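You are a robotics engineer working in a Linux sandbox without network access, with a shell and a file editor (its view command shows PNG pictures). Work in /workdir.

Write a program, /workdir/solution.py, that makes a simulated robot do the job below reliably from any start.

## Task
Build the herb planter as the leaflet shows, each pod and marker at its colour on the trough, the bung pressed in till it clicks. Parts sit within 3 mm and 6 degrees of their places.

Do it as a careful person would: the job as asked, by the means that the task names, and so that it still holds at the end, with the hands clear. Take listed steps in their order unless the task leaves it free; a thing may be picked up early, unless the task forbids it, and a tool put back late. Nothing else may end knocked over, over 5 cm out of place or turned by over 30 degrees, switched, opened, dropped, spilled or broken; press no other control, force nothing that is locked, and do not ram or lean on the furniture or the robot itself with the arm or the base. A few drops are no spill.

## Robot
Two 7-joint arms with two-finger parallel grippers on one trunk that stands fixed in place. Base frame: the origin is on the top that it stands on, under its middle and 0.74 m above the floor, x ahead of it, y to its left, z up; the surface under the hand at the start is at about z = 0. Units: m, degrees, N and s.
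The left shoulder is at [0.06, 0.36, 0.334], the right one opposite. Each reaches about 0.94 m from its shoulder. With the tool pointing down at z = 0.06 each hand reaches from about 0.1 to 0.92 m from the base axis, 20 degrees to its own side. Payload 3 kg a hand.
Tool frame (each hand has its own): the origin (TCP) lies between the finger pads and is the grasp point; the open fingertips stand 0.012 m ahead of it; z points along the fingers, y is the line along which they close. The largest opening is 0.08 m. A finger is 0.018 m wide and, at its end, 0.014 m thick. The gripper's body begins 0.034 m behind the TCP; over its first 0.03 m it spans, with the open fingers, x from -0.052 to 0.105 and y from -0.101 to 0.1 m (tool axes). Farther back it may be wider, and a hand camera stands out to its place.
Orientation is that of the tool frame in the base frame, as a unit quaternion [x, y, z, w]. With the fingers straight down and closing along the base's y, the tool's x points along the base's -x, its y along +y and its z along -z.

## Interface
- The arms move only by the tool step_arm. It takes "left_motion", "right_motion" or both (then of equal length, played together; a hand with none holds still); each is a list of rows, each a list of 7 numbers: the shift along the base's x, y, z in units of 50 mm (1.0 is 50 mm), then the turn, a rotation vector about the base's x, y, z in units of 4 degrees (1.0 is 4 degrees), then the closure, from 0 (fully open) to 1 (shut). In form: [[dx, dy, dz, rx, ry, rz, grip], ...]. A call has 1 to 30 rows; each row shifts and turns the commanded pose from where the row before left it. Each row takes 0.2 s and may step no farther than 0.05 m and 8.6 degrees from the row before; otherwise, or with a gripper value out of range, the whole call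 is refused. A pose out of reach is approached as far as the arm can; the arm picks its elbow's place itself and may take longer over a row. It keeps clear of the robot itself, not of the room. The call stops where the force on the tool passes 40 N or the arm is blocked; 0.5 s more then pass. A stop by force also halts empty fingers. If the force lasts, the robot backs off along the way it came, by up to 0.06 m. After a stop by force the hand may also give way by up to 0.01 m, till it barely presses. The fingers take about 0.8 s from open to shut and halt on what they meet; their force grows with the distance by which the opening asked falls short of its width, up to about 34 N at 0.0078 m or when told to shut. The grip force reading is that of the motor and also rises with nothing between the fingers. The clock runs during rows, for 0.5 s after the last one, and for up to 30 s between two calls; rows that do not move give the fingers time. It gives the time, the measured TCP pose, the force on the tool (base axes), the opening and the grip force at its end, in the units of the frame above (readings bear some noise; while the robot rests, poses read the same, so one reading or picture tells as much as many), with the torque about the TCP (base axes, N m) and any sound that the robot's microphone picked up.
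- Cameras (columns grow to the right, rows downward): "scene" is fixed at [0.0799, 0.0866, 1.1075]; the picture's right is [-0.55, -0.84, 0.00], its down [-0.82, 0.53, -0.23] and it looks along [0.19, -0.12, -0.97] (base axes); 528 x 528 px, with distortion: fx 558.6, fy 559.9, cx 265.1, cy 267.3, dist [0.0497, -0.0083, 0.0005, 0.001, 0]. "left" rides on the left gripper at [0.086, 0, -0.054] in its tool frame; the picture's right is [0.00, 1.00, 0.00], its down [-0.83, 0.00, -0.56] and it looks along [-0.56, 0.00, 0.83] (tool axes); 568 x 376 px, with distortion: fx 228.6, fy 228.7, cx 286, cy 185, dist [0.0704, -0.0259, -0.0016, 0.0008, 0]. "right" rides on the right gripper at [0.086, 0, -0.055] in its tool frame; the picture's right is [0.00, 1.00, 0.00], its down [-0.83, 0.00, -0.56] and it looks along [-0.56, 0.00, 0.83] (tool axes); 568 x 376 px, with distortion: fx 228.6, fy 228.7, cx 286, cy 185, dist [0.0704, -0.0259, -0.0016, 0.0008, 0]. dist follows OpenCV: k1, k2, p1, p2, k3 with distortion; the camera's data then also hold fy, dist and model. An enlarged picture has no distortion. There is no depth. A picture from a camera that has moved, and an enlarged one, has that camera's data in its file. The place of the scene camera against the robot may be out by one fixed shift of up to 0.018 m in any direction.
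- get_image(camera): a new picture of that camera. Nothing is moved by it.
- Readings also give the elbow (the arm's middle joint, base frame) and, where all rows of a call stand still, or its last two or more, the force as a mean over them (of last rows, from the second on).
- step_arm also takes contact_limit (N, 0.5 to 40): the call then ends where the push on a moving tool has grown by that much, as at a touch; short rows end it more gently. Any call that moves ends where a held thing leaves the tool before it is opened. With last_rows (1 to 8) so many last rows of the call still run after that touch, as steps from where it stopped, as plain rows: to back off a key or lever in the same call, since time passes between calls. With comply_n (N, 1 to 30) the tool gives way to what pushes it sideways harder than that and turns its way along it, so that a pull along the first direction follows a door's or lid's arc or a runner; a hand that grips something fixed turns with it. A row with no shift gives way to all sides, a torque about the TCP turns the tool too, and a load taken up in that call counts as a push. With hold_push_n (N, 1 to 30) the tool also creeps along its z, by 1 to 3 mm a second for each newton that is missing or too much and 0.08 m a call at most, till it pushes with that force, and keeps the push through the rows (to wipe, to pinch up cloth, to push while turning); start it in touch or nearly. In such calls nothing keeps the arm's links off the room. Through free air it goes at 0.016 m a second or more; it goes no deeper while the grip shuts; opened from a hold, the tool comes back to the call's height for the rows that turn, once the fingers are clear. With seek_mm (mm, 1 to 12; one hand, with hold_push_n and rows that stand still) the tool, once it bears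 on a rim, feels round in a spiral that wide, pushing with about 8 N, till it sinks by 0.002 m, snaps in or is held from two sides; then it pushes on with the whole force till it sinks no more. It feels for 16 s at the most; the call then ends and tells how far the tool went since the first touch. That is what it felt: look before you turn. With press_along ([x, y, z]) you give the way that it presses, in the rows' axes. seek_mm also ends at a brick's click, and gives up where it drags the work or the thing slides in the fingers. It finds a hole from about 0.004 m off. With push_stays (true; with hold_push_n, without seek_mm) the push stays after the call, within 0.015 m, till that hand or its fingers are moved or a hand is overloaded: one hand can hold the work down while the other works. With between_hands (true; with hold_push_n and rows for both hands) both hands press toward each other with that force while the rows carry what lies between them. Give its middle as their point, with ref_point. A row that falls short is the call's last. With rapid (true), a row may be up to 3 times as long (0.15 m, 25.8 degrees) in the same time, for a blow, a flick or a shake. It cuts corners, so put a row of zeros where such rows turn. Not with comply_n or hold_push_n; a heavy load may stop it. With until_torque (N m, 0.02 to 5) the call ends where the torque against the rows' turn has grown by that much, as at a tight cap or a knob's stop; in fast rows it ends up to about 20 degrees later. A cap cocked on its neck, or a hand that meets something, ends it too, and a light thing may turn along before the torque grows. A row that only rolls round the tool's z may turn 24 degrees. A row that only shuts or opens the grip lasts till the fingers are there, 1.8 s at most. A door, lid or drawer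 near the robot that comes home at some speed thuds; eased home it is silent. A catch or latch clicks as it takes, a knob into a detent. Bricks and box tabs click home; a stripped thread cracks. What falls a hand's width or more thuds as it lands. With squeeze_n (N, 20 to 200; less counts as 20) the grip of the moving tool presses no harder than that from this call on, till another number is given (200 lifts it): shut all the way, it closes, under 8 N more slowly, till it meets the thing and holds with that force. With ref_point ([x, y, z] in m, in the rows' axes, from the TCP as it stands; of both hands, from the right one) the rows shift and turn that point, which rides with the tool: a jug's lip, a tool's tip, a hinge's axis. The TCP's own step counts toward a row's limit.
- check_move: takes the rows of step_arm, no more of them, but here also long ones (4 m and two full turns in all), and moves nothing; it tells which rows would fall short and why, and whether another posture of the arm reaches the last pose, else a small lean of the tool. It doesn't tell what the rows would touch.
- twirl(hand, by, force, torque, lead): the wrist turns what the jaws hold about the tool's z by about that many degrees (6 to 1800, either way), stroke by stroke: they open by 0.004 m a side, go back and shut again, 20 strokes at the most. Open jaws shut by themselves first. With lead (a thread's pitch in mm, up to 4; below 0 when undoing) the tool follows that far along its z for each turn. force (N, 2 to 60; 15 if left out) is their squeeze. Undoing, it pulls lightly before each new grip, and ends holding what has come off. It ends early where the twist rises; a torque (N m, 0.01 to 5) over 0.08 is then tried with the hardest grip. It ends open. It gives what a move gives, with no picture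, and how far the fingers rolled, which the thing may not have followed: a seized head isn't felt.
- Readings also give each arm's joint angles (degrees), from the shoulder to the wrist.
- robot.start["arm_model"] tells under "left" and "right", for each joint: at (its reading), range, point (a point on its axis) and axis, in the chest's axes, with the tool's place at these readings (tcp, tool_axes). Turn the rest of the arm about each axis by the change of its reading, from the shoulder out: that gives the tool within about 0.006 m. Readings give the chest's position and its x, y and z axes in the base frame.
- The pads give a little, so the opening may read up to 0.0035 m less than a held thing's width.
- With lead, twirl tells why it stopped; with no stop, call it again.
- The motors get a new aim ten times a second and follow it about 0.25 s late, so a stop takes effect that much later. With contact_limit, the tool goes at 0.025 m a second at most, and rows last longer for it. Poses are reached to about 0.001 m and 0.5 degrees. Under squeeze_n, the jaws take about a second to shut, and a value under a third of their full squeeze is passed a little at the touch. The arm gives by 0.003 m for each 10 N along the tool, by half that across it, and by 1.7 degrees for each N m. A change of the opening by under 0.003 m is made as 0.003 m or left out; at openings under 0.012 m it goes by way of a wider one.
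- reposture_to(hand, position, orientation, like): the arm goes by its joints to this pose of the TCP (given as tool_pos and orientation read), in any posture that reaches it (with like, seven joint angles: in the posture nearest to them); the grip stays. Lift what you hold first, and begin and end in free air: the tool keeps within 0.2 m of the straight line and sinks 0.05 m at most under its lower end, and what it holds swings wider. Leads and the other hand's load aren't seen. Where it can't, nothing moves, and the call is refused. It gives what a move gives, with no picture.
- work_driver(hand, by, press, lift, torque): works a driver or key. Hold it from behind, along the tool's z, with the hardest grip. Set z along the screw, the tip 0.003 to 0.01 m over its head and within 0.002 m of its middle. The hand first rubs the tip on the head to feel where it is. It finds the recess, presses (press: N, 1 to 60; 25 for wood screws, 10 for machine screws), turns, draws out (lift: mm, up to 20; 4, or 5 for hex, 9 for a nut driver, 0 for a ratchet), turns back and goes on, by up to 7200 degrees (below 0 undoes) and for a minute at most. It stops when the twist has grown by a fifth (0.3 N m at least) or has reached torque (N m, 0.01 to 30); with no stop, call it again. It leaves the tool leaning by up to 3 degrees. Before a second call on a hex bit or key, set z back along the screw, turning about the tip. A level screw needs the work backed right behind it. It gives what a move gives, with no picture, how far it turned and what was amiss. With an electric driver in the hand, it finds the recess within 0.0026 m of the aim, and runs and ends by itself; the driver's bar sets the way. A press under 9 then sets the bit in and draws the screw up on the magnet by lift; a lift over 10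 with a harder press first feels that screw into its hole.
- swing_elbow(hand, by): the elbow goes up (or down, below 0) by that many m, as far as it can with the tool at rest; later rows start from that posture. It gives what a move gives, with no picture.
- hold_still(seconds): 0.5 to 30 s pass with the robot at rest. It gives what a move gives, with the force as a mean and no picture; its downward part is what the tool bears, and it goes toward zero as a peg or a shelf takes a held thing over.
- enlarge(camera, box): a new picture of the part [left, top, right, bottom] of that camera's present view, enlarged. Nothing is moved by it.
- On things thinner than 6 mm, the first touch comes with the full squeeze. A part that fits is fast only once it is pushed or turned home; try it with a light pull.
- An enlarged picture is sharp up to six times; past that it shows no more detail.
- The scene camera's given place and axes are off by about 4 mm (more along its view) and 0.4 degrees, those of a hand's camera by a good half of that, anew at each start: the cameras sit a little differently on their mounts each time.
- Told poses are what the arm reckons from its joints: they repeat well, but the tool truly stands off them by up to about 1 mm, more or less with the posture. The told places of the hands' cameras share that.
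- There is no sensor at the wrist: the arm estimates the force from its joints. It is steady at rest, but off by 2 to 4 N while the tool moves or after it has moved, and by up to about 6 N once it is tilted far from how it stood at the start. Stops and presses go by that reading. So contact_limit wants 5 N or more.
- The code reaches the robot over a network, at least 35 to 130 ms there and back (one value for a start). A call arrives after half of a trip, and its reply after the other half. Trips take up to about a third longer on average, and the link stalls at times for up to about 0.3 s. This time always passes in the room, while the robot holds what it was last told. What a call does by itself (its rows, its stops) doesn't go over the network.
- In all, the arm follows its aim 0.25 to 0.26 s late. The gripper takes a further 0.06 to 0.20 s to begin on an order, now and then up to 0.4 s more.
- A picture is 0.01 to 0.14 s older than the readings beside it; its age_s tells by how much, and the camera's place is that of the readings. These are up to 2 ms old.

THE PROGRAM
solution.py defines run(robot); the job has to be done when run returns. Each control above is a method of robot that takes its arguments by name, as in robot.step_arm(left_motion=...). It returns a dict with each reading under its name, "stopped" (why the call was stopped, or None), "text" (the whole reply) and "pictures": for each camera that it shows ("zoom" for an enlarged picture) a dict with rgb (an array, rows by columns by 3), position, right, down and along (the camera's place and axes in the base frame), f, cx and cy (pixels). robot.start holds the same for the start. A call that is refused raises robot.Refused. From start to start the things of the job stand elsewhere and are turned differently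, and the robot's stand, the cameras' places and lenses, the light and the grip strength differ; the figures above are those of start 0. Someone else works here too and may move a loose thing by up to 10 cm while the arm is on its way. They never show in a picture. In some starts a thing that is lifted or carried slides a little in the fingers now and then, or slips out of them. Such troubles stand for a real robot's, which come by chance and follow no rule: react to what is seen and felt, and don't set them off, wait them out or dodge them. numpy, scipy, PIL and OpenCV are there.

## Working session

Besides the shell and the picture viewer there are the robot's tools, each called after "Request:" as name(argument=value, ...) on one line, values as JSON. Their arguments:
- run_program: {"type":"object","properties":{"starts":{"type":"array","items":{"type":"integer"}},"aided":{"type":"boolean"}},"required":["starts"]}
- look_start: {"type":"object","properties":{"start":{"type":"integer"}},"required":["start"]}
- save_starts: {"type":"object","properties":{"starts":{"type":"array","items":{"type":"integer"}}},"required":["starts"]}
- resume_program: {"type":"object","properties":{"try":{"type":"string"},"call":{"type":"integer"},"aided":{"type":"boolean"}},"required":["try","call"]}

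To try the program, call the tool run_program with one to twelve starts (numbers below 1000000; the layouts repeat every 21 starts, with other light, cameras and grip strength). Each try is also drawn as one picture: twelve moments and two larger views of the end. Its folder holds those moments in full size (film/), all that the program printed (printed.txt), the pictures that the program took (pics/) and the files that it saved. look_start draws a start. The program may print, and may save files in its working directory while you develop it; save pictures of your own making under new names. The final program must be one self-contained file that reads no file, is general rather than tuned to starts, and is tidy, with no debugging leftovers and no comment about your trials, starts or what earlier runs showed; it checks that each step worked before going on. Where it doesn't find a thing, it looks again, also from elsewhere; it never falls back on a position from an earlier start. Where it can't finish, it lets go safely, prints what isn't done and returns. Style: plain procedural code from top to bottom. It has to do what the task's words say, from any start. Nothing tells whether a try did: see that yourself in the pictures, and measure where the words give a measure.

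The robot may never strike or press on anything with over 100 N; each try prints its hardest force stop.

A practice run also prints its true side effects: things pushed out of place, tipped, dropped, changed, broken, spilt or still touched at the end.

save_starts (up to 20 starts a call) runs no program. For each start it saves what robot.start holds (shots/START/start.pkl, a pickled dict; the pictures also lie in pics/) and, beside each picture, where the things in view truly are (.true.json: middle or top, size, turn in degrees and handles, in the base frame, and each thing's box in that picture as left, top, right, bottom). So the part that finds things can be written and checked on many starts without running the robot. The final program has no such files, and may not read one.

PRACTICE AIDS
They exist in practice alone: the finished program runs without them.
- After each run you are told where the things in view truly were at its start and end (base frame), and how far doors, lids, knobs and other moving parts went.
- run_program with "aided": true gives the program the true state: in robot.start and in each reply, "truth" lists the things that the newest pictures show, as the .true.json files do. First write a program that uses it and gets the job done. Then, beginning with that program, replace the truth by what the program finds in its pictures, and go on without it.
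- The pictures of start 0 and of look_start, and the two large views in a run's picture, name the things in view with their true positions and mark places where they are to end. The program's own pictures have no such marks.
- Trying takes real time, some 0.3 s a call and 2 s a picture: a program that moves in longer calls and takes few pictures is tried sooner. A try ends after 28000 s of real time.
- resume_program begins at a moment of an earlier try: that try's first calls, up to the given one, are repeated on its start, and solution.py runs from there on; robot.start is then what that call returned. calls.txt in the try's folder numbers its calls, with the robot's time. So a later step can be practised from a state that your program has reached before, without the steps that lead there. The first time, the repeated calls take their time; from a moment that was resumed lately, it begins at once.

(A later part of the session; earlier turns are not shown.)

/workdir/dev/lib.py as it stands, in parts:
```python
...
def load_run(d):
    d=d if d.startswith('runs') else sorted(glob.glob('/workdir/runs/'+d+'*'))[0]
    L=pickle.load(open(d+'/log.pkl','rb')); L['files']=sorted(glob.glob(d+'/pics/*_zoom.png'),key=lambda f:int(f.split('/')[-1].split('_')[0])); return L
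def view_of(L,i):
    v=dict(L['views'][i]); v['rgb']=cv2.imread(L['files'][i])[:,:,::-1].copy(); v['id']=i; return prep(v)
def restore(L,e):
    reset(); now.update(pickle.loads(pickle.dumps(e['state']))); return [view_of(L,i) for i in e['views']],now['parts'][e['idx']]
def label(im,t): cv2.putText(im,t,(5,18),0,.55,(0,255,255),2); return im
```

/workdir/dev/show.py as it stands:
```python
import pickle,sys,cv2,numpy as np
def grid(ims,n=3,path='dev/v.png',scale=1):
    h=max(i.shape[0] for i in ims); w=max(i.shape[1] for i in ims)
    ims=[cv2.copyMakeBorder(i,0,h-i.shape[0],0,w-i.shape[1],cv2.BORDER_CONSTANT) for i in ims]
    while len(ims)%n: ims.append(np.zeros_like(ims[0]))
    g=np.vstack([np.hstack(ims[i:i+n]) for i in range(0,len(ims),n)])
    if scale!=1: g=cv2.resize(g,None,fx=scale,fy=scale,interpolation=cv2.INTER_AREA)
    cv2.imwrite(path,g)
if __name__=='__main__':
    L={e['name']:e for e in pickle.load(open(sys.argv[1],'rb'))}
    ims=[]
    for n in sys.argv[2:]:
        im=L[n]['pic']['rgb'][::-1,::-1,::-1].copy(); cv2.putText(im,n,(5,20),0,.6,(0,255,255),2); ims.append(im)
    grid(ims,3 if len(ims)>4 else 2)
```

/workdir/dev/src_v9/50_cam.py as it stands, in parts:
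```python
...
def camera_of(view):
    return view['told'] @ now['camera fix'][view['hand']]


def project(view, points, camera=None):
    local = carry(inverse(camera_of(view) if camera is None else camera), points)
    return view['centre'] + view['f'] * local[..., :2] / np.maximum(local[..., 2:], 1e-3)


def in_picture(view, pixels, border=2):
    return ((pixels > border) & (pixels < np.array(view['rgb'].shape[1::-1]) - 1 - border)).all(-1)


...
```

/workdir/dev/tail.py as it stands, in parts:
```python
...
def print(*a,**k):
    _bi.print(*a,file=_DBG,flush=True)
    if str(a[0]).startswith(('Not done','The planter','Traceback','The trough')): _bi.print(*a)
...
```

```bash
cd /workdir && cat dev/tail.py && cat dev/lib.py && ls runs/060_start172 && cat runs/060_start172/printed.txt | head -60
```

```text
# ======== development logging
import pickle as _pk, time as _tm, traceback as _tb
np.set_printoptions(precision=2,suppress=True,linewidth=190)
import builtins as _bi
_DBG=open('debug.txt','w')
def print(*a,**k):
    _bi.print(*a,file=_DBG,flush=True)
    if str(a[0]).startswith(('Not done','The planter','Traceback','The trough')): _bi.print(*a)
_LOG={'views':[],'fits':[],'events':[]}
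_LOUD=[False]; _KEYS=set()
def _t(): return '[%4d %3d]'%(now['readings'].get('t',0),len(_LOG['views']))
def _pv(p): return np.concatenate([p[:3,3],[tilt_of(p),heading(p[:3,0])]])
def _d(a,b): return np.concatenate([(inverse(a)@b)[:3,3],Rotation.from_matrix((inverse(a)@b)[:3,:3]).as_rotvec(degrees=True)])
def _state(): return {k:_pk.loads(_pk.dumps(now.get(k))) for k in ('parts','mat','trough','fixtures','camera fix','colour cast','ruled out')}
def _wrap(name,before=None,after=None):
    f=globals()[name]
    def g(*a,**k):
        c=before(*a,**k) if before else None
        r=f(*a,**k)
        if after: after(r,c,*a,**k)
        return r
    globals()[name]=g
def _photo(v,c,*a):
    v['id']=len(_LOG['views']); _LOG['views'].append({k:x for k,x in v.items() if k not in('rgb','smooth')})
_wrap('photograph',after=_photo)
def _note(r,c,reply):
    s={k:v for k,v in reply.items() if k not in _KEYS and not k.startswith('stopped in')} if _KEYS and 'left_tool_pos' in reply else None
    if not _KEYS: _KEYS.update(reply); _KEYS.update(['stopped','text','pictures','truth','stops so far']+[h+x for h in HANDS for x in ('_mean force'," joints allow a turn about the tool's z of")])
    if reply.get('stopped') or s: print(_t(),'     stopped:',str(reply.get('stopped')).replace('the force on the tool changed by as much as was asked','touch').split('; the commanded')[0][:160],s or '')
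    if 'text' in reply: _LOG['events'].append((len(_LOG['views']),reply['text'],reply.get('truth')))
_wrap('note',after=_note)
def _ev(tag,part,views,**k): _LOG['fits'].append(dict(tag=tag,kind=part['kind'],pose=part['pose'],idx=[p is part for p in now['parts']].index(True),views=[v['id'] for v in views],state=_state(),**k))
def _survey(r,c):
    if now['trough'] is None: return print('survey failed')
    print(_t(),'survey',r,_pv(now['trough']),now['colour cast'],{h:_d(np.eye(4),now['camera fix'][h]) for h in HANDS})
    print('   ',' | '.join('%s %s'%(p['kind'],'LOST' if p['pose'] is None else '%.2f'%p['score']+(' t%d'%tilt_of(p['pose']) if tilt_of(p['pose'])>2 else '')) for p in now['parts'])); _LOG['world']=_state()
_wrap('survey',after=_survey)
_wrap('plan_step',before=lambda s,p:_tm.process_time(),after=lambda r,c,s,p:print(_t(),'== %s: %s cost %.0f lean %.0f yaw %.0f at %s %s (%.0fs)'%(r['part']['kind'],r['hand'],r['cost'],angle(r['tool'][:3,2],-UP),heading(r['tool'][:3,0]),_pv(r['part']['pose']).round(),'' if r['goal']['step'] else 'STAGE',_tm.process_time()-c) if r else '== NO PLAN'))
def _cred(r,c,views,part,score,pose):
    if r: part['score']=score
_wrap('credible',after=_cred)
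_wrap('search',before=lambda p:print(_t(),'search',p['kind'],p['last pose'] is not None and p['last pose'][:3,3]),after=lambda r,c,p:print(_t(),'  found',r and (_pv(p['pose']),'%.2f'%p['score'])))
def _stood(r,c,views,part,score,pose):
    if _LOUD[0]: print(_t(),'   refit %.2f (was %.2f)'%(r[0],part['score']),(r[1]-part['pose'])[:3,3],'tilt %.1f free %.2f/%.1f'%(tilt_of(r[1]),score,tilt_of(pose))); _ev('refit',dict.__call__(part) if 0 else part,views,result=r)
_wrap('grounded',after=_stood)
_r0=refit
def refit(*a):
    _LOUD[0]=True
    try: return _r0(*a)
    finally: _LOUD[0]=False
_wrap('take',after=lambda r,c,plan:print(_t(),'   held %.1f'%plan['part']['width'],_d(inverse(plan['hold']['tool']),plan['part']['in hand'])))
def _lih(r,c,h,views):
    p=now['held'][h]; k=p['kind']; b=np.array([[0,0,0.],[0,0,corners_of(k)[-1,2]]]); d=carry(p['in hand'],b)-carry(c,b)
    print(_t(),'   in hand %.2f bottom %s top %s turn %s'%(_F[-7],d[0],d[1],turn_between(c,p['in hand'])),'SLID' if any(_O[-2:]) else ''); _ev('hand',p,views,prior=c,hand=h)
_wrap('look_in_hand',before=lambda h,v:now['held'][h]['in hand'],after=_lih)
_wrap('track_trough',before=lambda v,p:now['trough'],after=lambda r,c,v,p:(print(_t(),'   trough %.2f'%_S[0],_d(c,now['trough'])[[0,1,2,5]]),_ev('trough',p,v,result=(0,now['trough']),prior=c)))
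def _sink(r,c,h,b):
    p=now['held'][h]; print(_t(),'   sink left %.1f'%r,'F',reading(h,'contact_force'),'off',tool_of(h)[:2,3]-b[:2],'at',carry(inverse(now['trough']),(tool_of(h)@p['in hand'])[:3,3]) if p else '','open %.1f'%opening_of(h))
_wrap('sink',before=lambda h,b:tool_of(h),after=_sink)
def _play(r,c,h,rows,**o):
    if 'hold_push_n' in o or o.get('contact_limit',0)>20: print(_t(),'   push moved',(tool_of(h)-c)[:3,3],'F',reading(h,'contact_force'))
_wrap('play',before=lambda h,*a,**o:tool_of(h),after=_play)
_S=[0]
_F=[]; _O=[0]
_wrap('fit',after=lambda r,c,*a,**k:(_S.__setitem__(0,r[0]),_F.append(r[0])))
_wrap('outdoes',after=lambda r,c,*a:_O.append(r))
_wrap('examine',before=lambda p:(_pv(p['pose']),p['score']),after=lambda r,c,p:print(_t(),'  examine',p['kind'],c[0].round(),'%.2f'%c[1],'->',r and (_pv(p['pose']).round(),'%.2f'%p['score'])))
_wrap('seated_pose',after=lambda r,c,v,p:(print(_t(),'   confirm %.2f'%r[0],_d(p['pose'],r[1]),'' if sits_at(p['seat'],r[1]) else 'OFF'),_ev('confirm',p,v,result=r)))
_wrap('set_down',before=lambda h:print(_t(),'set down'))
_wrap('regain_trough',before=lambda h:print(_t(),'regain'),after=lambda r,c,h:print(_t(),'  trough now',_pv(now['trough'])))
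_run=run
def run(robot):
    try: _run(robot)
    except Exception: _tb.print_exc(); print(_tb.format_exc())
    finally:
        _LOG['end']=_state(); _pk.dump(_LOG,open('log.pkl','wb')); print('cpu %.0f'%_tm.process_time())

_wrap('glide',after=lambda r,c,h,t:print(_t(),'   glide',t[-1][:3,3]))
_wrap('reposture',after=lambda r,c,h,q:(not r or np.abs(q-joints_of(h)).max()>20) and print(_t(),'   reposture',r,q.round(),joints_of(h).round()))
def _save(step):
    s={k:v for k,v in now.items() if k not in('robot','lens')}; s['readings']={k:v for k,v in now['readings'].items() if k not in('pictures','truth','text')}
    s['lens']={h:dict(now['lens'][h],rgb=now['lens'][h]['rgb'].shape) for h in HANDS}
    _LOG.setdefault('saves',[]).append((step,_pk.dumps(s),dict(SEAT_HEIGHTS)))
_wrap('try_step',before=_save)
def _marg(r,c,h,ends,sc):
    low=[(round(float(m)),s[0][1][:3,3].round().tolist()) for m,s in r['margins'] if m<8]
    if low or r['own margin']<0: print(_t(),'   margins',low,'own %.0f'%r['own margin'])
_wrap('with_margins',after=_marg)
_wrap('joint_route',after=lambda r,c,h,a,b,s:r is None and print(_t(),'   NO ROUTE',h,a.round(),b.round()))
import glob,pickle,sys,time
sys.path.insert(0,'/workdir/dev')
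from show import grid
for _f in sorted(glob.glob('/workdir/src/*.py')): exec(compile(open(_f).read(),_f,'exec'))
np.set_printoptions(precision=2,suppress=True,linewidth=170)
STARTS=[0,1,3,4,5,6,8,9,11,12,14,17]
def reset():
    now.clear(); now['colour cast']={h:np.zeros(2) for h in HANDS}; now['parts']=[]; now['camera fix']={h:np.eye(4) for h in HANDS}
    now['ruled out']=[]; now.update(trough=None,fixtures=[],held={h:None for h in HANDS},missed={h:[] for h in HANDS})
def prep(v):
    v['smooth']=cv2.GaussianBlur(np.float32(v['rgb']),(0,0),0.7); return v
def survey_of(s):
    V,t=pickle.load(open(f'/workdir/runs/012_start{s}/survey.pkl','rb'))
    return [prep(v) for p in V for v in p],t
def kind_of(n):
    for a,b in (('basil','green'),('thyme','purple'),('chives','yellow')):
        if a in n: return n.replace(a,b)
    return n.split()[-1]
def draw(v,items,hiders=(),flip=True,scale=1):
    im=cv2.resize(v['rgb'][:,:,::-1].copy(),None,fx=scale,fy=scale,interpolation=cv2.INTER_CUBIC)
    for kind,pose in items:
        eye=camera_of(v)[:3,3]; P,T,N,C=outline(kind,pose,eye)
        P=P[(P-eye)@camera_of(v)[:3,2]>10]
        if len(P): P=P[~hidden(list(hiders)+hand_solids(v['tool'],v['opening']),eye,P)]
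        for a in (project(v,P)+.5)*scale-.5:
            if abs(a).max()<5000: cv2.circle(im,(int(a[0]*16),int(a[1]*16)),14,(255,0,255),-1,cv2.LINE_AA,4)
    return im[::-1,::-1].copy() if flip else im
def pv(p): return np.concatenate([p[:3,3],[angle(p[:3,2],UP),heading(p[:3,0])]])
def load_run(d):
    d=d if d.startswith('runs') else sorted(glob.glob('/workdir/runs/'+d+'*'))[0]
    L=pickle.load(open(d+'/log.pkl','rb')); L['files']=sorted(glob.glob(d+'/pics/*_zoom.png'),key=lambda f:int(f.split('/')[-1].split('_')[0])); return L
def view_of(L,i):
    v=dict(L['views'][i]); v['rgb']=cv2.imread(L['files'][i])[:,:,::-1].copy(); v['id']=i; return prep(v)
def restore(L,e):
    reset(); now.update(pickle.loads(pickle.dumps(e['state']))); return [view_of(L,i) for i in e['views']],now['parts'][e['idx']]
def label(im,t): cv2.putText(im,t,(5,18),0,.55,(0,255,255),2); return im
calls.txt
debug.txt
film
film.png
log.pkl
pics
printed.txt
solution.py
The planter is built.
```

```bash
cd /workdir && grep -n -E "dome|Setback|search|examine|found|==" runs/060_start172/debug.txt | cut -c1-220 | head -80
```

```text
3:    plate 0.63 | basket 0.43 | basket 0.41 | basket 0.38 | green pod 0.46 | purple pod 0.48 | yellow pod 0.60 | dome 0.56 | dome 0.46 t16 | dome 0.43 | green marker 0.61 | purple marker 0.59 | yellow marker 0.57 | bung
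4:[  84  18] == plate: left cost 13 lean 0 yaw 180 at [193. -80.  10.   0.  90.]  (0s)
15:[ 131  25] == basket: right cost 9 lean 0 yaw -86 at [ 383. -303.   10.    0.   19.]  (1s)
18:Setback: the basket is not where it was.
19:[ 154  27] search basket [ 383.35 -302.8    11.66]
20:[ 175  33]   examine basket [ 364. -384.   11.    0. -178.] 0.51 -> (array([ 364., -384.,   12.,    0.,  -71.]), '0.46')
21:[ 175  33]   found (array([ 363.66, -384.26,   11.61,    0.07,  -70.99]), '0.46')
22:[ 175  33] == basket: left cost 11 lean 7 yaw 127 at [ 307. -316.   10.    0.   22.]  (4s)
34:[ 223  40] == basket: left cost 15 lean 7 yaw 37 at [ 220. -326.    9.    0.   -8.]  (4s)
45:[ 265  47] == basket: right cost 20 lean 0 yaw -161 at [ 364. -384.   12.    0.  -71.]  (1s)
57:[ 310  54] == green pod: right cost 6 lean 0 yaw -16 at [289. 145.  10.   0. -31.]  (1s)
68:[ 347  61] == purple pod: left cost 5 lean 0 yaw -165 at [441. 188.  10.   0.  45.]  (1s)
79:[ 390  68] == yellow pod: right cost 11 lean 8 yaw 21 at [196.  86.  10.   0.  66.]  (3s)
91:[ 445  75] == dome: right cost 3 lean 0 yaw -22 at [ 446. -416.   10.    0.   68.]  (0s)
102:[ 481  82] == dome: right cost 14 lean 31 yaw -89 at [ 269. -475.    8.   16.    1.]  (18s)
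106:Setback: the dome has slipped out of the fingers.
107:[ 521  84] search dome [ 269.11 -475.84  105.7 ]
108:[ 539  90]   examine dome [ 240. -536.    1.    0.  152.] 0.59 -> (array([ 239., -536.,    2.,    0.,  -86.]), '0.52')
109:[ 539  90]   found (array([ 239.3 , -535.73,    2.07,    0.1 ,  -86.37]), '0.52')
110:[ 539  90] == dome: right cost 18 lean 8 yaw -11 at [ 239. -536.    2.    0.  -86.]  (21s)
117:Setback: the dome has slipped out of the fingers.
120:[ 594  93] search dome [395.51 -95.84 166.08]
121:[ 811 127]   found False
122:[ 811 127] == dome: right cost 28 lean 52 yaw -32 at [ 160. -441.    9.    0. -137.]  (16s)
137:[ 888 134] search dome [395.51 -95.84 166.08]
138:[ 905 140]   examine dome [316. -81.  82.   0. 162.] 0.49 -> (array([316., -82.,  83.,   0.,  68.]), '0.47')
139:[ 905 140]   found (array([315.98, -81.58,  83.28,   0.05,  67.71]), '0.47')
140:[ 905 140] == dome: left cost 9 lean 0 yaw 158 at [316. -82.  83.   0.  68.]  (2s)
151:[ 953 147] == green marker: right cost 15 lean 8 yaw -180 at [255. 210.  11.   0. -90.]  (1s)
170:[1004 154] == purple marker: right cost 19 lean 0 yaw -180 at [310. 210.  11.   0. -90.]  (1s)
185:[1041 161] == tube: right cost 26 lean 15 yaw -42 at [214. 274.  10.   0.  18.] STAGE (23s)
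193:[1103 165] == yellow marker: left cost 24 lean 8 yaw -180 at [199. 210.  11.   0. -90.]  (1s)
209:[1157 172] == bung: left cost 96 lean 30 yaw 55 at [ 117. -251.   20.  180.   10.] STAGE (27s)
216:[1228 176] == bung: right cost 41 lean 54 yaw 42 at [ 253. -411.   23.   90.  -30.]  (47s)
230:[1325 181] == tube: left cost 14 lean 0 yaw 60 at [ 348. -360.   10.    0.   -0.]  (2s)
241:[1373 188] == float: right cost 19 lean 15 yaw 25 at [279. 275.  10.   0.  10.]  (4s)
252:[1427 195] == post: left cost 9 lean 7 yaw 163 at [379. 210.  10.   0. -32.]  (2s)
263:[1475 202] == post: left cost 7 lean 7 yaw 172 at [379. 275.  10.   0. -23.]  (1s)
274:[1517 209] == bar: left cost 6 lean 0 yaw 90 at [425. -80.  50.   0. -90.]  (0s)
277:Setback: the bar is not where it was.
278:[1530 211] search bar [426.85 -83.62  48.76]
279:[1565 217]   examine bar [432. -81.  51.   0. -93.] 0.59 -> (array([431., -82.,  50.,   0., -93.]), '0.64')
280:[1565 217]   found (array([431.42, -81.6 ,  50.23,   0.02, -92.65]), '0.64')
281:[1565 217] == bar: left cost 5 lean 0 yaw 87 at [431. -82.  50.   0. -93.]  (0s)
```

```bash
cd /workdir && sed -n 91,152p runs/060_start172/debug.txt | cut -c1-200
```

```text
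[ 445  75] == dome: right cost 3 lean 0 yaw -22 at [ 446. -416.   10.    0.   68.]  (0s)
[ 450  76]    refit 0.51 (was 0.56) [-0.9   0.07  1.2 ] tilt 0.1 free 0.51/0.7
[ 455  77]    refit 0.51 (was 0.56) [0.12 0.06 0.28] tilt 0.0 free 0.51/0.3
[ 463  77]    held 15.0 [ 0.41 -0.11  0.28 -0.11 -0.16  0.01]
[ 467  79]    in hand 0.41 bottom [-0.57 -0.36  0.41] top [-0.74 -0.97  0.41] turn [-0.67  0.18  0.  ] 
[ 467  79]    trough 0.59 [ 0.28 -0.06 -0.21  0.08]
[ 471  81]    in hand 0.41 bottom [ 0.41  0.26 -0.21] top [ 0.29  0.34 -0.21] turn [ 0.09  0.13 -0.  ] 
[ 471  81]    trough 0.65 [-0.1  -0.18 -0.08  0.05]
[ 477  81]    sink left 0.5 F [-1.1  0.9  4.2] off [-0.14  0.72] at [-66.74   8.01  81.53] open 15.0
[ 481  82]    trough 0.64 [-0.21  0.01  0.02 -0.04]
[ 481  82]    confirm 0.61 [-0.57 -0.93  1.12 -0.06 -0.26  0.  ] 
[ 481  82] == dome: right cost 14 lean 31 yaw -89 at [ 269. -475.    8.   16.    1.]  (18s)
[ 504  83]    refit 0.53 (was 0.46) [0.55 0.28 1.09] tilt 16.7 free 0.53/17.4
[ 509  84]    refit 0.60 (was 0.46) [ 0.04 -0.72  1.43] tilt 17.4 free 0.60/17.4
[ 517  84]      stopped: stopped in row 10 (right hand): the held thing left the tool 
Setback: the dome has slipped out of the fingers.
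[ 521  84] search dome [ 269.11 -475.84  105.7 ]
[ 539  90]   examine dome [ 240. -536.    1.    0.  152.] 0.59 -> (array([ 239., -536.,    2.,    0.,  -86.]), '0.52')
[ 539  90]   found (array([ 239.3 , -535.73,    2.07,    0.1 ,  -86.37]), '0.52')
[ 539  90] == dome: right cost 18 lean 8 yaw -11 at [ 239. -536.    2.    0.  -86.]  (21s)
[ 570  91]    refit 0.58 (was 0.52) [ 0.34  0.81 -0.08] tilt 0.1 free 0.57/0.2
[ 575  92]    refit 0.57 (was 0.52) [-0.21  0.18 -0.18] tilt 0.1 free 0.57/0.7
[ 583  92]    held 15.0 [-0.22 -0.15 -0.52 -0.15  0.18  0.14]
[ 583  92]    reposture False [ 35. -17. -28. 156.  73.   8.   5.] [ 29. -23. -63. 159. 143. -30.  10.]
[ 585  92]    reposture False [ 35. -17. -28. 156.  73.   8.   5.] [ 29. -19. -43. 158. 107. -10.   9.]
[ 590  92]      stopped: stopped (right hand): the held thing left the tool {'heard': 'thud', 'stopped (right hand)': 'the held thing left the tool; the commanded pose is now the measured one'}
Setback: the dome has slipped out of the fingers.
[ 594  93]    trough 0.67 [1.56 1.85 0.91 0.02]
[ 594  93]    confirm 0.68 [ 0.72 -0.84  0.48 -0.37 -0.25  0.  ] 
[ 594  93] search dome [395.51 -95.84 166.08]
[ 811 127]   found False
[ 811 127] == dome: right cost 28 lean 52 yaw -32 at [ 160. -441.    9.    0. -137.]  (16s)
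[ 853 128]    refit 0.54 (was 0.43) [2.32 0.12 2.17] tilt 0.0 free 0.54/0.1
[ 858 129]    refit 0.57 (was 0.43) [-0.15  0.2  -0.19] tilt 0.0 free 0.57/0.2
[ 866 129]    held 14.7 [ 0.43  0.16 -0.11  0.15  0.06  0.16]
[ 866 129]    margins [(-34, [396.0, -101.0, 95.0])] own 0
[ 870 131]    in hand 0.59 bottom [ 0.36 -0.69 -0.45] top [ 0.09 -0.57 -0.09] turn [ 0.14  0.49 -0.06] 
[ 870 131]    trough 0.48 [0. 0. 0. 0.]
[ 870 132]    trough 0.56 [-2.06  1.02 -0.87  0.12]
[ 874 133]    in hand 0.56 bottom [-0.11  0.1   0.16] top [ 0.04 -0.07 -0.04] turn [-0.11 -0.26  0.16] 
[ 879 133]      stopped: stopped in row 19 (right hand): touch 
[ 879 133]    sink left 3.0 F [2.8 4.1 1.8] off [ 0.15 -0.11] at [ 0.08  8.13 84.01] open 14.7
[ 881 133]    push moved [ 0.2  0.1 -0.1] F [ 0.4  2.9 12.2]
[ 883 133]    sink left 0.7 F [ 1.3  1.8 16.8] off [0.4 0.3] at [-0.49  8.51 81.75] open 14.7
[ 888 134]    trough 0.73 [0. 0. 0. 0.]
[ 888 134]    confirm 0.66 [-0.35  0.46 -0.32  0.08 -0.15 -0.  ] 
[ 888 134] search dome [395.51 -95.84 166.08]
[ 905 140]   examine dome [316. -81.  82.   0. 162.] 0.49 -> (array([316., -82.,  83.,   0.,  68.]), '0.47')
[ 905 140]   found (array([315.98, -81.58,  83.28,   0.05,  67.71]), '0.47')
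[ 905 140] == dome: left cost 9 lean 0 yaw 158 at [316. -82.  83.   0.  68.]  (2s)
[ 924 141]    refit 0.43 (was 0.47) [ 0.86  2.6  -2.66] tilt 2.1 free 0.43/2.1
[ 929 142]    refit 0.48 (was 0.47) [ 1.53  0.09 -1.11] tilt 2.0 free 0.48/2.0
[ 937 142]    held 14.9 [ 0.69  0.23 -0.23  0.24 -0.23 -0.14]
[ 940 144]    in hand 0.56 bottom [ 1.5   0.22 -0.03] top [ 1.31  0.53 -0.03] turn [ 0.34  0.21 -0.  ] 
[ 940 144]    trough 0.66 [-0.93 -1.83 -1.35 -0.13]
[ 944 146]    in hand 0.55 bottom [ 0.1   0.13 -0.02] top [ 0.11 -0.01 -0.02] turn [-0.16 -0.02 -0.  ] 
[ 944 146]    trough 0.69 [-0.05  0.09 -0.04  0.01]
[ 950 146]    sink left 0.2 F [-0.4  2.3  3.1] off [-0.14 -0.1 ] at [66.02  7.93 81.2 ] open 14.7
[ 953 147]    trough 0.61 [ 0.11 -0.13  0.32 -0.12]
[ 953 147]    confirm 0.53 [-0.13 -0.28  0.71 -0.14 -0.22  0.  ] 
[ 953 147] == green marker: right cost 15 lean 8 yaw -180 at [255. 210.  11.   0. -90.]  (1s)
[ 971 148]    refit 0.56 (was 0.61) [ 0.87 -1.78  0.62] tilt 0.1 free 0.56/1.0
```

View /workdir/runs/060_start172/film.png

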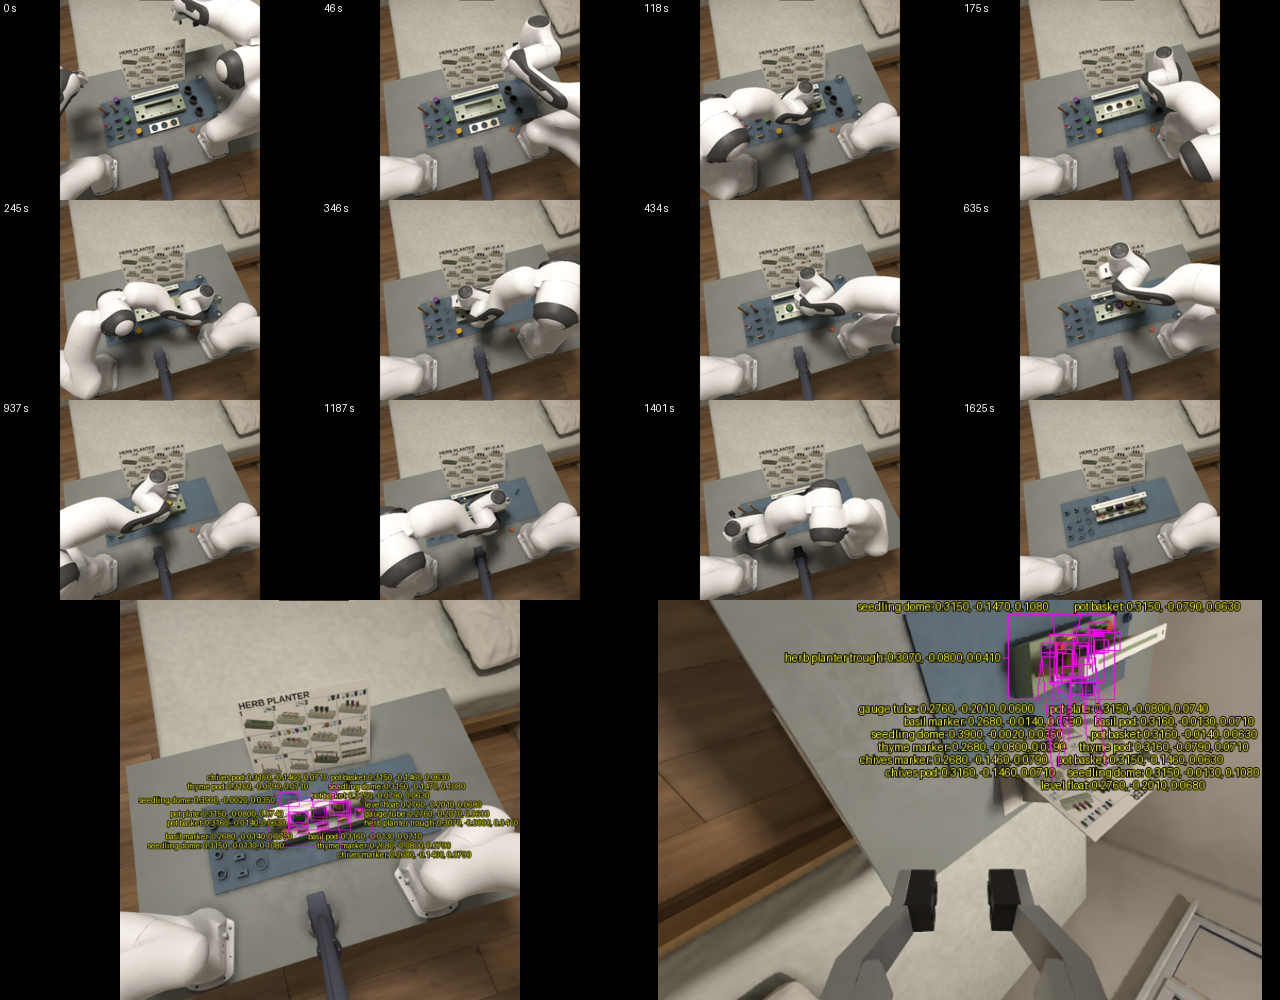

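```bash
cd /workdir && cat src/65_find.py
```

```text
# ---------------------------------------------------------------- finding things

SURE, LIKELY = 0.4, 0.27
CELL = 3.0
AREA = np.array([[40.0, -720], [680, 500]])


def telling_colours(kind):
    """The colour that gives a part away, then its others that show well."""
    faint = ('mark',) if kind == 'bar' else ('mark', 'clear', 'glass', 'white')
    return list(dict.fromkeys(colour for colour, _ in PIECES[kind] if colour not in faint))


def colour_volume(views, colours, height):
    """For each cell of the space over the table, the share of the views that show one of these colours there."""
    size = tuple(int(n) for n in (AREA[1] - AREA[0]) / CELL)
    levels = np.arange(0, height + 2 * CELL, 2 * CELL)
    sums = np.zeros((len(levels), size[1], size[0], 2), np.float32)
    for view in views:
        like = np.max([colour_map(view, colour) for colour in colours], 0)
        layers = np.dstack([like, np.ones_like(like)]).astype(np.float32)
        lens = np.array([[view['f'], 0, view['centre'][0]], [0, view['f'], view['centre'][1]], [0, 0, 1]])
        mapping = lens @ inverse(camera_of(view))[:3]
        x, y = np.meshgrid(np.arange(size[0], dtype=np.float32), np.arange(size[1], dtype=np.float32))
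        for level, z in enumerate(levels):
            plane = mapping @ np.array([[CELL, 0, AREA[0, 0]], [0, CELL, AREA[0, 1]], [0, 0, z], [0, 0, 1]])
            ahead = np.float32(plane[2, 0]) * x + np.float32(plane[2, 1]) * y + np.float32(plane[2, 2]) > 60
            warped = cv2.warpPerspective(layers, plane, size, flags=cv2.INTER_LINEAR | cv2.WARP_INVERSE_MAP)
            sums[level] += warped * ahead[..., None]
    return sums[..., 0] / (sums[..., 1] + 0.3)


def volume_at(volume, points):
    cells = np.rint((points - [*AREA[0], 0]) / [CELL, CELL, 2 * CELL]).astype(int)
    x, y, z = (np.clip(cells[..., k], 0, volume.shape[2 - k] - 1) for k in range(3))
    return volume[z, y, x]


@lru_cache(None)
def probes_of(kind):
    """Points inside the telling piece of a part, inside the whole of it, and just outside it."""
    colours = telling_colours(kind)
    low, high = corners_of(kind)[[0, -1]]
    cloud = np.random.default_rng(2).uniform(low - 8, high + 8, (30000, 3))
    depth = [distance([solid for colour, solid in PIECES[kind] if colour in some], cloud)
             for some in (colours[:1], colours)]
    openings = [(shape, at, size + [0, 0, 20]) for colour, (shape, at, size) in PIECES[kind] if colour == 'mark']
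    if kind == 'plate':
        depth = [np.maximum(d, -distance(openings, cloud)) for d in depth]
    inner = [cloud[d < 0.3 * d.min()][:30] for d in depth]
    return inner[0], inner[1], cloud[(depth[1] > 4) & (depth[1] < 7)][:50]


def seeds_in(volume, height):
    """Places on the table over which a volume is strongest at a height, where no known thing accounts for that."""
    level = volume[min(int(round(height / (2 * CELL))), len(volume) - 1)]
    cells = np.argwhere(level > 0.2)
    if not len(cells):
        return np.zeros((0, 3))
    seeds = np.pad(cells[:, ::-1] * CELL + AREA[0], ((0, 0), (0, 1)))
    shares = level[tuple(cells.T)] * (distance(BODY + things_around(), seeds + height * UP, 5) > 0)
    return seeds[shares > max(0.2, 0.4 * shares.max())]


def varied(kind, found, anchor, count):
    """The best of some guesses, none twice and with a share for each tilt. One that cuts into a thing counts less."""
    clouds = carry(np.array([pose for _, _, pose in found]), surface_of(kind, 11.0))
    free = distance(things_around() + leaflet_solids(), clouds, 5).min(1) > -5
    chosen = []
    for k in np.argsort(np.where(free, -1, -0.5) * [score for score, _, _ in found]):
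        score, tilt, pose = found[k]
        alike = [np.linalg.norm(carry(at, anchor) - carry(pose, anchor)) for _, other, at in chosen if other == tilt]
        if score > 0.08 and min(alike, default=np.inf) > 25 and (len(chosen) < count or len(alike) < count / 2):
            chosen.append(found[k])
    return chosen


def guesses(views, kind, floors, count):
    """Resting poses of a kind of part that the colours in the views speak for, best first."""
    colours = telling_colours(kind)
    height = max(floors) + min(span_of(kind), 170 if is_round(kind) else 72)
    telling = colour_volume(views, colours[:1], height)
    whole = telling if len(colours) == 1 else colour_volume(views, colours, height)
    key, inner, outer = probes_of(kind)
    anchor = key[np.argmin(np.linalg.norm(key - key.mean(0), axis=1))]
    found = []
    for floor in floors:
        for tilt in RESTS[family(kind)]:
            upright = is_round(kind) and tilt in (0, 180)
            yaws = [0] if upright else np.arange(0, 360, min(20, 800 / span_of(kind)))
            rest = resting(kind, tilt, 0, [0, 0, floor])
            seeds = seeds_in(telling, carry(rest, anchor)[2])
            seeds = seeds[::1 + len(seeds) // (6000 if upright else 1200)]
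            for yaw in yaws if len(seeds) else []:
                pose = frame(axes=rot(2, yaw)) @ rest
                pose[:2, 3] -= carry(pose, anchor)[:2]
                around = carry(pose, outer)
                around = around[around[:, 2] > floor - 5]
                shares = [volume_at(volume, seeds[:, None] + points).mean(1) for volume, points in
                          ((telling, carry(pose, key)), (whole, carry(pose, inner)), (whole, around))]
                scores = (shares[0] + shares[1]) / 2 - 0.7 * shares[2]
                for _ in range(count):
                    best = scores.argmax()
                    found.append((scores[best], tilt, shifted(pose, seeds[best])))
                    scores[np.linalg.norm(seeds - seeds[best], axis=1) < 25] = -1
    return varied(kind, found, anchor, count) if found else []


def levelled(kind, pose):
    """The same pose of a part; a round one is spun so that its x axis lies level."""
    if not is_round(kind):
        return pose
    across = np.cross(UP, pose[:3, 2]) + [1e-4, 0, 0]
    across = unit(across - (across @ pose[:3, 2]) * pose[:3, 2])
    return frame(pose[:3, 3], np.array([across, np.cross(pose[:3, 2], across), pose[:3, 2]]).T)


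def spun_like(kind, pose, like):
    """The same pose of a part; a round one is spun so that it differs least from another pose."""
    return frame(pose[:3, 3], tip_onto(like[:3, 2], pose[:3, 2]) @ like[:3, :3]) if is_round(kind) else pose


def colour_share(views, part, pose):
    """How much of what some views should show of a part in this pose has its colours."""
    points, hiders, shares = carry(pose, np.vstack(probes_of(part['kind'])[:2])), solids_around(part), []
    for view in views:
        colours, shown = samples_at(view, points[None])
        shown[0] &= ~hidden(hiders + hand_solids(view['tool'], view['opening']), camera_of(view)[:3, 3], points)
        shares.extend(np.max([likeness(view, colour, colours) for colour in telling_colours(part['kind'])], 0)[shown])
    return np.mean(shares) if shares else 0


def rated(views, part, guess, spreads=([6, 6, 2, 5, 5, 8], [2, 2, 2, 5, 5, 4])):
    """Fits a part from a guess. Gives a score for the match, which falls if the pose is impossible, and the pose."""
    score, pose, seen = fit(views, part['kind'], guess, spreads, solids_around(part), slack=0.5)
    gap = support_gap(part, pose)
    return score * seen / (seen + 25) / (1 + max(0, gap - 2) / 12 + max(0, -gap - 2) / 5), pose


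def grounded(views, part, score, pose):
    """Prefers a pose in which a part rests on its floor, and square if it nearly is, as far as the pictures allow."""
    tilt = 180 * round(tilt_of(pose) / 180)
    if abs(tilt_of(pose) - tilt) > 9:
        rest, spread = shifted(pose, -UP * np.clip(support_gap(part, pose), -6, 6)), [3, 3, 0.3, 2, 2, 2]
    else:
        middle = middle_of(part['kind'])
        axes = tip_onto(pose[:3, 2], UP * np.cos(np.radians(tilt))) @ pose[:3, :3]
        rest = frame(carry(pose, middle) - axes @ middle, axes)
        lowest = carry(rest, corners_of(part['kind']))[:, 2].min()
        floor = min([0, MAT_TOP, lowest + 3], key=lambda height: abs(height - lowest))
        rest, spread = shifted(rest, UP * (floor - lowest) * (floor in (0, MAT_TOP))), [1.5, 1.5, 1.2, 0.2, 0.2, 2]
    rest_score, rest = rated(views, part, rest, [spread])
    return (max(score, rest_score), rest) if rest_score > 0.88 * score else (score, pose)


def best_of(entries):
    return max(entries, key=lambda entry: entry[0])


def best_rest(views, part, pose, floors):
    """Tries all the ways in which a part can rest about where a pose has it; gives the best score and pose."""
    kind = part['kind']
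    lowest = carry(pose, surface_of(kind))[:, 2].min()
    spot = [*carry(pose, middle_of(kind))[:2], max([height for height in floors if height < lowest + 5] or [0])]
    rests = [resting(kind, tilt, yaw, spot) for tilt in RESTS[family(kind)] + [22]
             for yaw in ([0] if is_round(kind) and tilt % 180 == 0 else range(0, 360, 45))]
    best = best_of([rated(views, part, rest) for rest in rests + [pose]])
    return best_of([best, rated(views, part, best[1])])


def credible(views, part, score, pose):
    """Whether a find matches well, or fairly well and has the right colours."""
    return score > SURE + 0.05 or (score > LIKELY and colour_share(views, part, pose) > 0.4)


def ruled_out(kind, pose):
    return any(kind == other and np.linalg.norm(carry(pose, middle_of(kind)) - middle) < 15
               for other, middle in now['ruled out'])


def locate(views, parts, floors):
    """Looks in some views for lost parts of one kind, and notes the poses of those that it finds."""
    kind, parts = parts[0]['kind'], list(parts)
    count = 2 + 4 * len(parts) + len(now['ruled out'])
    tried = [rated(views, parts[0], guess) for _, _, guess in guesses(views, kind, floors, count)]
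    homes = [now['mat'] @ frame(place) for place in HOLDER_PLACES.get(family(kind), [])]
    for home in homes + [seat_pose(part['bound for']) for part in parts if part['bound for']]:
        score, pose = rated(views, parts[0], home, [[1, 1, 0.5, 0.3, 0.3, 0.5]])
        tried.append((1.3 * score * (support_gap(parts[0], pose) > -2.5), pose))
    tried = [(score, pose) for score, pose in tried if not ruled_out(kind, pose)]
    for _ in range(len(parts) + 2):
        if not tried or not parts:
            break
        score, pose = best_of(tried)
        middle = carry(pose, middle_of(kind))
        if score < SURE or (kind == 'bung' and score < 0.7):
            score, pose = best_of([(score, pose), best_rest(views, parts[0], pose, floors)])
        score, pose = grounded(views, parts[0], score, pose)
        body = placed(pose, solids_of(kind))
        tried = [(rating, at) for rating, at in tried if distance(body, carry(at, surface_of(kind)), 5).min() > -3
                 and np.linalg.norm(carry(at, middle_of(kind)) - middle) > 12]
        if credible(views, parts[0], score, pose) and not ruled_out(kind, pose):
            parts.pop(0)['pose'] = levelled(kind, pose)


def trough_in(views):
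    """The best score and pose for the trough, from its colour and then its edges."""
    top = colour_volume(views, ['trough'], TOP)[int(TOP / (2 * CELL))]
    cells = CELL * np.stack(np.broadcast_arrays(*np.meshgrid(np.arange(-60, 61), np.arange(-60, 61)), 0), -1)
    matches, fits, spreads = [], [], [[14, 9, 1, 0.2, 0.2, 3], [4, 4, 1, 0.2, 0.2, 1]]
    for yaw in range(0, 180, 3):
        inside = (np.abs(cells @ rot(2, yaw)) <= corners_of('trough')[-1]).all(-1)
        _, match, _, cell = cv2.minMaxLoc(cv2.filter2D(top, -1, np.float32(inside), borderType=cv2.BORDER_CONSTANT))
        matches.append((match, frame([*(AREA[0] + CELL * np.array(cell)), 0], rot(2, yaw))))
    for half_turn in (0, 180):
        for slide in (0, -25, 25, -50, 50):
            pose = best_of(matches)[1] @ frame([slide, 0, 0], rot(2, half_turn))
            riders = [solid for part in now['parts'] if part['seat']
                      for solid in placed(pose @ inverse(now['trough']) @ part['pose'], solids_of(part['kind']))]
            score, pose, seen = fit(views, 'trough', pose, spreads, riders, slack=1.5)
            fits.append((score * min(1, seen / 80), pose))
    return best_of(fits)


def find_trough(views):
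    """The trough's pose, allowing for a light that is warmer or cooler than assumed; None if it is not in the views."""
    score, pose = best_of([trough_in([dict(view, tinge=warmth * WARMER) for view in views])
                           for warmth in (-1, 0, 1, 2)])
    return pose if score > SURE else None


def samples_at(view, points):
    """A view's colours at a grid of points, and which of the points it shows."""
    pixels = project(view, points)
    return cv2.remap(view['smooth'], np.float32(pixels), None, cv2.INTER_LINEAR), in_picture(view, pixels)


def find_leaflet(views):
    """A solid round the leaflet, which leans back behind the mat: in its plane the views agree on its print."""
    sheet = np.stack(np.broadcast_arrays(np.arange(-140.0, 140, 2), 0, np.arange(70.0, 200, 2)[:, None]), -1)
    best = (-np.inf, None)
    for back in range(160, 230, 3):
        for yaw in np.arange(-7.5, 8, 1.5):
            pose = now['mat'] @ frame([0, back, 0], rot(2, yaw) @ rot(0, -30))
            prints = []
            for view in views:
                colours, shown = samples_at(view, carry(pose, sheet))
                if shown.mean() > 0.15:
                    light = np.log(colours.mean(2) + 8)
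                    detail = cv2.GaussianBlur(light, (0, 0), 1.2) - cv2.GaussianBlur(light, (0, 0), 5)
                    prints.append(np.clip(detail, -0.1, 0.1) * cv2.erode(np.uint8(shown), np.ones((13, 13))))
            best = best_of([best, ((np.sum(prints, 0) ** 2).sum() - np.sum(np.square(prints)), pose)])
    return placed(best[1], [box([-245, -3, 0], [320, 60, 325])])[0]


def read_labels(views):
    """The colours of the three labels on the trough's front, from its left; None if they are not all seen."""
    patch = np.stack(np.broadcast_arrays(np.arange(-21.0, 22, 3), -53.5, np.array([[25.0], [28.0]])), -1)
    votes, solids = np.zeros((3, len(HERBS))), solids_around()
    for view in views:
        eye = camera_of(view)[:3, 3]
        if angle(eye - now['trough'][:3, 3], -now['trough'][:3, 1]) > 70:
            continue
        for k in range(3):
            points = carry(now['trough'], patch + [(k - 1) * PITCH, 0, 0])
            colours, shown = samples_at(view, points)
            shown &= ~hidden(solids, eye, points.reshape(-1, 3)).reshape(shown.shape)
            votes[k] += [(likeness(view, herb, 2 * colours) * shown).sum() for herb in HERBS]
    order = votes.argmax(1)
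    return [HERBS[k] for k in order] if len(set(order)) == 3 and votes.max(1).min() > 4 else None
```

```bash
cd /workdir && cat src/50_cam.py && cat src/55_colour.py && cat dev/show.py
```

```text
# ---------------------------------------------------------------- taking pictures

MOUNT = {hand: frame([85.65, 0, height], rot(2, 90) @ rot(0, -34.2))
         for hand, height in (('left', -54.6), ('right', -53.7))}


def camera_of(view):
    return view['told'] @ now['camera fix'][view['hand']]


def project(view, points, camera=None):
    local = carry(inverse(camera_of(view) if camera is None else camera), points)
    return view['centre'] + view['f'] * local[..., :2] / np.maximum(local[..., 2:], 1e-3)


def in_picture(view, pixels, border=2):
    return ((pixels > border) & (pixels < np.array(view['rgb'].shape[1::-1]) - 1 - border)).all(-1)


def make_view(hand, picture, opening):
    axes = Rotation.from_matrix(np.array([picture['right'], picture['down'], picture['along']]).T).as_matrix()
    told = frame(1000 * np.array(picture['position']), axes)
    return {'hand': hand, 'told': told, 'tool': told @ inverse(MOUNT[hand]), 'opening': opening, 'f': picture['f'],
            'centre': np.array([picture['cx'], picture['cy']]), 'rgb': np.asarray(picture['rgb']),
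            'smooth': cv2.GaussianBlur(np.float32(picture['rgb']), (0, 0), 0.7)}


def photograph(hand, window):
    """An enlarged picture of a window (left, top, right, bottom) of a hand's camera."""
    picture = now['robot'].enlarge(camera=hand, box=[float(v) for v in window])['pictures']['zoom']
    view = make_view(hand, picture, opening_of(hand))
    now['seen tool'][hand] = view['tool']
    now['tool offset'][hand] = view['tool'][:3, 3] - 1000 * reading(hand, 'tool_pos')
    return view


def close_up(hand, points, spare=8):
    """A picture that just takes in these points, with some mm to spare."""
    lens = now['lens'][hand]
    size = np.array(lens['rgb'].shape[1::-1], float)
    local = carry(inverse(tool_of(hand) @ MOUNT[hand] @ now['camera fix'][hand]), points)
    flat = np.clip(local[:, :2] / np.maximum(local[:, 2:], 10), -1.3, 1.3)
    square = (flat ** 2).sum(1, keepdims=True)
    swell = 1 + lens['dist'][0] * square + lens['dist'][1] * square ** 2
    pixels = [lens['cx'], lens['cy']] + lens['f'] * flat * swell
    low, high = np.clip(pixels.min(0), 0, size), np.clip(pixels.max(0), 0, size)
    extent = high - low + 2 * spare * lens['f'] / max(np.median(local[:, 2]), 60)
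    half = size / 2 * np.clip((extent / size).max(), 1 / 6, 1)
    middle = np.clip((low + high) / 2, half, size - half)
    return photograph(hand, np.concatenate([np.maximum(middle - half, 0), np.minimum(middle + half, size)]))


def wide_views(hand):
    """Two pictures that cover all that a hand's camera sees beyond its fingers."""
    height, width = now['lens'][hand]['rgb'].shape[:2]
    return [photograph(hand, [left, 0, left + width * 2 // 3, height * 2 // 3]) for left in (0, width - width * 2 // 3)]


def aim_camera(hand, target, bearing, slant, reach, leeway=25):
    """Brings a hand's camera to look at a point: toward a bearing, slanting from the vertical, from a distance."""
    poses, costs = [], []
    for swerve in np.arange(-leeway, leeway + 1, 12.5 if leeway < 60 else 20):
        for lean, back in ((0, 0), (-10, 0), (10, 0), (0, 50), (-10, 50), (20, 50)):
            sight = rot(2, bearing + swerve) @ rot(1, -slant - lean) @ -UP
            axes = rot(2, bearing + swerve) @ rot(1, 21 - slant - lean) @ DOWN
            poses.append(frame(target - (reach + back) * sight - axes @ MOUNT[hand][:3, 3], axes))
            costs.append(3 * abs(swerve) / leeway + abs(lean) / 5 + back / 20)
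    joints = best_posture(hand, poses, costs)
    if joints is None or not travel(hand, joints):
        return False
    play(hand, [np.zeros(6)])
    return True


def views_round(part, hands):
    """Close pictures of a part, each from another side; first from where least of it is hidden."""
    middle, reach, solids = box_of(part).mean(0), 130 + span_of(part['kind']), solids_around(part)
    points = carry(part['pose'], surface_of(part['kind'])[::11])
    sights = [(hidden(solids, middle + reach * rot(2, bearing) @ rot(1, -slant) @ UP, points).mean()
               + abs(bearing) / 900 + abs(slant - 32) / 200, bearing, slant)
              for bearing in range(-135, 181, 45) for slant in (12, 32)]
    taken = []
    for _, bearing, slant in sorted(sights):
        if all(abs(wrapped(bearing - other)) > 60 for other in taken):
            hand = next((hand for hand in hands if aim_camera(hand, middle, bearing, slant, reach)), None)
            if hand:
                taken.append(bearing)
                yield close_up(hand, box_of(part), 25)
# ---------------------------------------------------------------- colours

# Ranges of log(red / green), log(blue / green) and log brightness for each colour, and how soft their ends are.
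COLOURS = {
    'trough': [(-0.12, 0.01, -0.50, -0.20, 3.3, 6, 0.025)],
    'cream': [(0.05, 0.18, -0.36, -0.17, 4.3, 6, 0.02), (-0.02, 0.12, -0.25, 0.03, 5.47, 6, 0.02)],
    'white': [(-0.03, 0.04, -0.08, 0.03, 5.2, 6, 0.02), (0.0, 0.12, -0.22, -0.05, 5.42, 6, 0.02)],
    'black': [(-0.03, 0.14, -0.2, 0.0, 0, 3.6, 0.03), (0.04, 0.13, -0.16, -0.04, 0, 4.7, 0.025)],
    'brown': [(0.15, 0.36, -0.45, -0.15, 0, 4.2, 0.03)],
    'wood': [(0.22, 0.42, -0.7, -0.38, 4.1, 5.4, 0.04)],
    'teal': [(-0.5, -0.19, -0.12, 0.16, 3.3, 5.5, 0.025)],
    'green': [(-0.8, -0.33, -1.0, -0.42, 0, 6, 0.06)],
    'purple': [(0.22, 0.65, 0.28, 0.75, 0, 6, 0.06)],
    'yellow': [(0.0, 0.4, -1.9, -0.85, 3.3, 6, 0.06)],
    'orange': [(0.5, 0.9, -1.1, -0.45, 3.3, 6, 0.06)],
    'red': [(0.85, 1.4, -0.42, -0.05, 3.3, 6, 0.06)],
}
TROUGH_TINT = np.array([-0.025, -0.27])
WARMER = np.array([0.045, -0.03])


def tint_of(rgb):
    logs = np.log(rgb + np.float32(8))
    return logs[..., 0] - logs[..., 1], logs[..., 2] - logs[..., 1], logs.sum(-1) / 3


def likeness(view, colour, rgb):
    """From 0 to 1, how well some pixels of a view match a colour."""
    red, blue, light = tint_of(rgb)
    cast = np.float32(now['colour cast'][view['hand']] + view.get('tinge', 0))
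    best = 0
    for *ends, softness in COLOURS[colour]:
        excess = sum(((value - np.clip(value, low, high)) / soft) ** 2 for value, low, high, soft
                     in zip((red - cast[0], blue - cast[1], light), ends[::2], ends[1::2], (softness, softness, 0.1)))
        best = np.maximum(best, np.exp(-0.5 * excess))
    return best


def colour_map(view, colour):
    """Where a view shows a colour; black has to be darker than its surroundings, which a broad shadow is not."""
    like = likeness(view, colour, view['smooth'])
    if colour == 'black':
        light = tint_of(cv2.GaussianBlur(view['smooth'], (0, 0), 1.5))[2]
        size = int(min(75 * view['f'] / view['told'][2, 3], 200))
        like *= np.clip((cv2.morphologyEx(light, cv2.MORPH_CLOSE, np.ones((size, size))) - light) / 0.3, 0, 1)
    return like


def edge_weight(view, colour, contrast, inside, outside):
    """How much a step in a picture looks like the border of a piece of this colour."""
    if colour in ('glass', 'teal'):
        return 0.8 * contrast ** 2 / (contrast ** 2 + 0.03 ** 2)
    if colour == 'clear':
        veiled = np.where(outside.mean(-1) < 55, inside[..., 1] > outside[..., 1], inside[..., 0] < outside[..., 0])
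        return 0.8 * veiled * contrast ** 2 / (contrast ** 2 + 0.04 ** 2)
    match = likeness(view, colour, inside) * (1 - 0.5 * likeness(view, colour, outside))
    return contrast ** 2 / (contrast ** 2 + 0.07 ** 2) * (0.3 + 0.7 * match)


def balance_colours(views, trough):
    """Takes each camera's colour cast from the top of the trough."""
    spots = carry(trough, [(u, v, TOP) for u in np.arange(-155, 156, 10) for v in (45, -47)])
    for hand in HANDS:
        samples = []
        for view in views:
            pixels = project(view, spots)
            if view['hand'] == hand:
                columns, rows = pixels[in_picture(view, pixels)].round().astype(int).T
                samples.extend(view['smooth'][rows, columns])
        samples = np.array([sample for sample in samples if 60 < sample[1] < 235])
        if len(samples) > 10:
            now['colour cast'][hand] = np.clip(np.median(tint_of(samples)[:2], axis=1) - TROUGH_TINT, -0.12, 0.12)
import pickle,sys,cv2,numpy as np
def grid(ims,n=3,path='dev/v.png',scale=1):
    h=max(i.shape[0] for i in ims); w=max(i.shape[1] for i in ims)
    ims=[cv2.copyMakeBorder(i,0,h-i.shape[0],0,w-i.shape[1],cv2.BORDER_CONSTANT) for i in ims]
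    while len(ims)%n: ims.append(np.zeros_like(ims[0]))
    g=np.vstack([np.hstack(ims[i:i+n]) for i in range(0,len(ims),n)])
    if scale!=1: g=cv2.resize(g,None,fx=scale,fy=scale,interpolation=cv2.INTER_AREA)
    cv2.imwrite(path,g)
if __name__=='__main__':
    L={e['name']:e for e in pickle.load(open(sys.argv[1],'rb'))}
    ims=[]
    for n in sys.argv[2:]:
        im=L[n]['pic']['rgb'][::-1,::-1,::-1].copy(); cv2.putText(im,n,(5,20),0,.6,(0,255,255),2); ims.append(im)
    grid(ims,3 if len(ims)>4 else 2)
```

```bash
cd /workdir && export OMP_NUM_THREADS=1 OPENBLAS_NUM_THREADS=1 && cat > dev/t172.py <<'EOF'
exec(open('dev/lib.py').read())
L=load_run('runs/060_start172')
e=[e for e in L['fits'] if e['tag']=='confirm' and e['views'][-1]==92][0]
restore(L,e)
P=np.array([390,-2,35.])
ims=[]
for i in range(93,127):
    v=view_of(L,i)
    px=project(v,P[None])[0]
    if in_picture(v,px[None],-10)[0] and (P-camera_of(v)[:3,3])@camera_of(v)[:3,2]>0:
        d=np.linalg.norm(P-camera_of(v)[:3,3]); r=int(60*v['f']/d)
        im=cv2.copyMakeBorder(v['rgb'][:,:,::-1],200,200,200,200,cv2.BORDER_CONSTANT)
        x,y=int(px[0])+200,int(px[1])+200
        im=cv2.resize(im[y-r:y+r,x-r:x+r],(250,250),interpolation=cv2.INTER_CUBIC)[::-1,::-1].copy()
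        ims.append(label(im,'%d %s'%(i,camera_of(v)[:3,3].round().astype(int))))
print(len(ims)); grid(ims,5)
EOF
python3 dev/t172.py
```

```text
23
```

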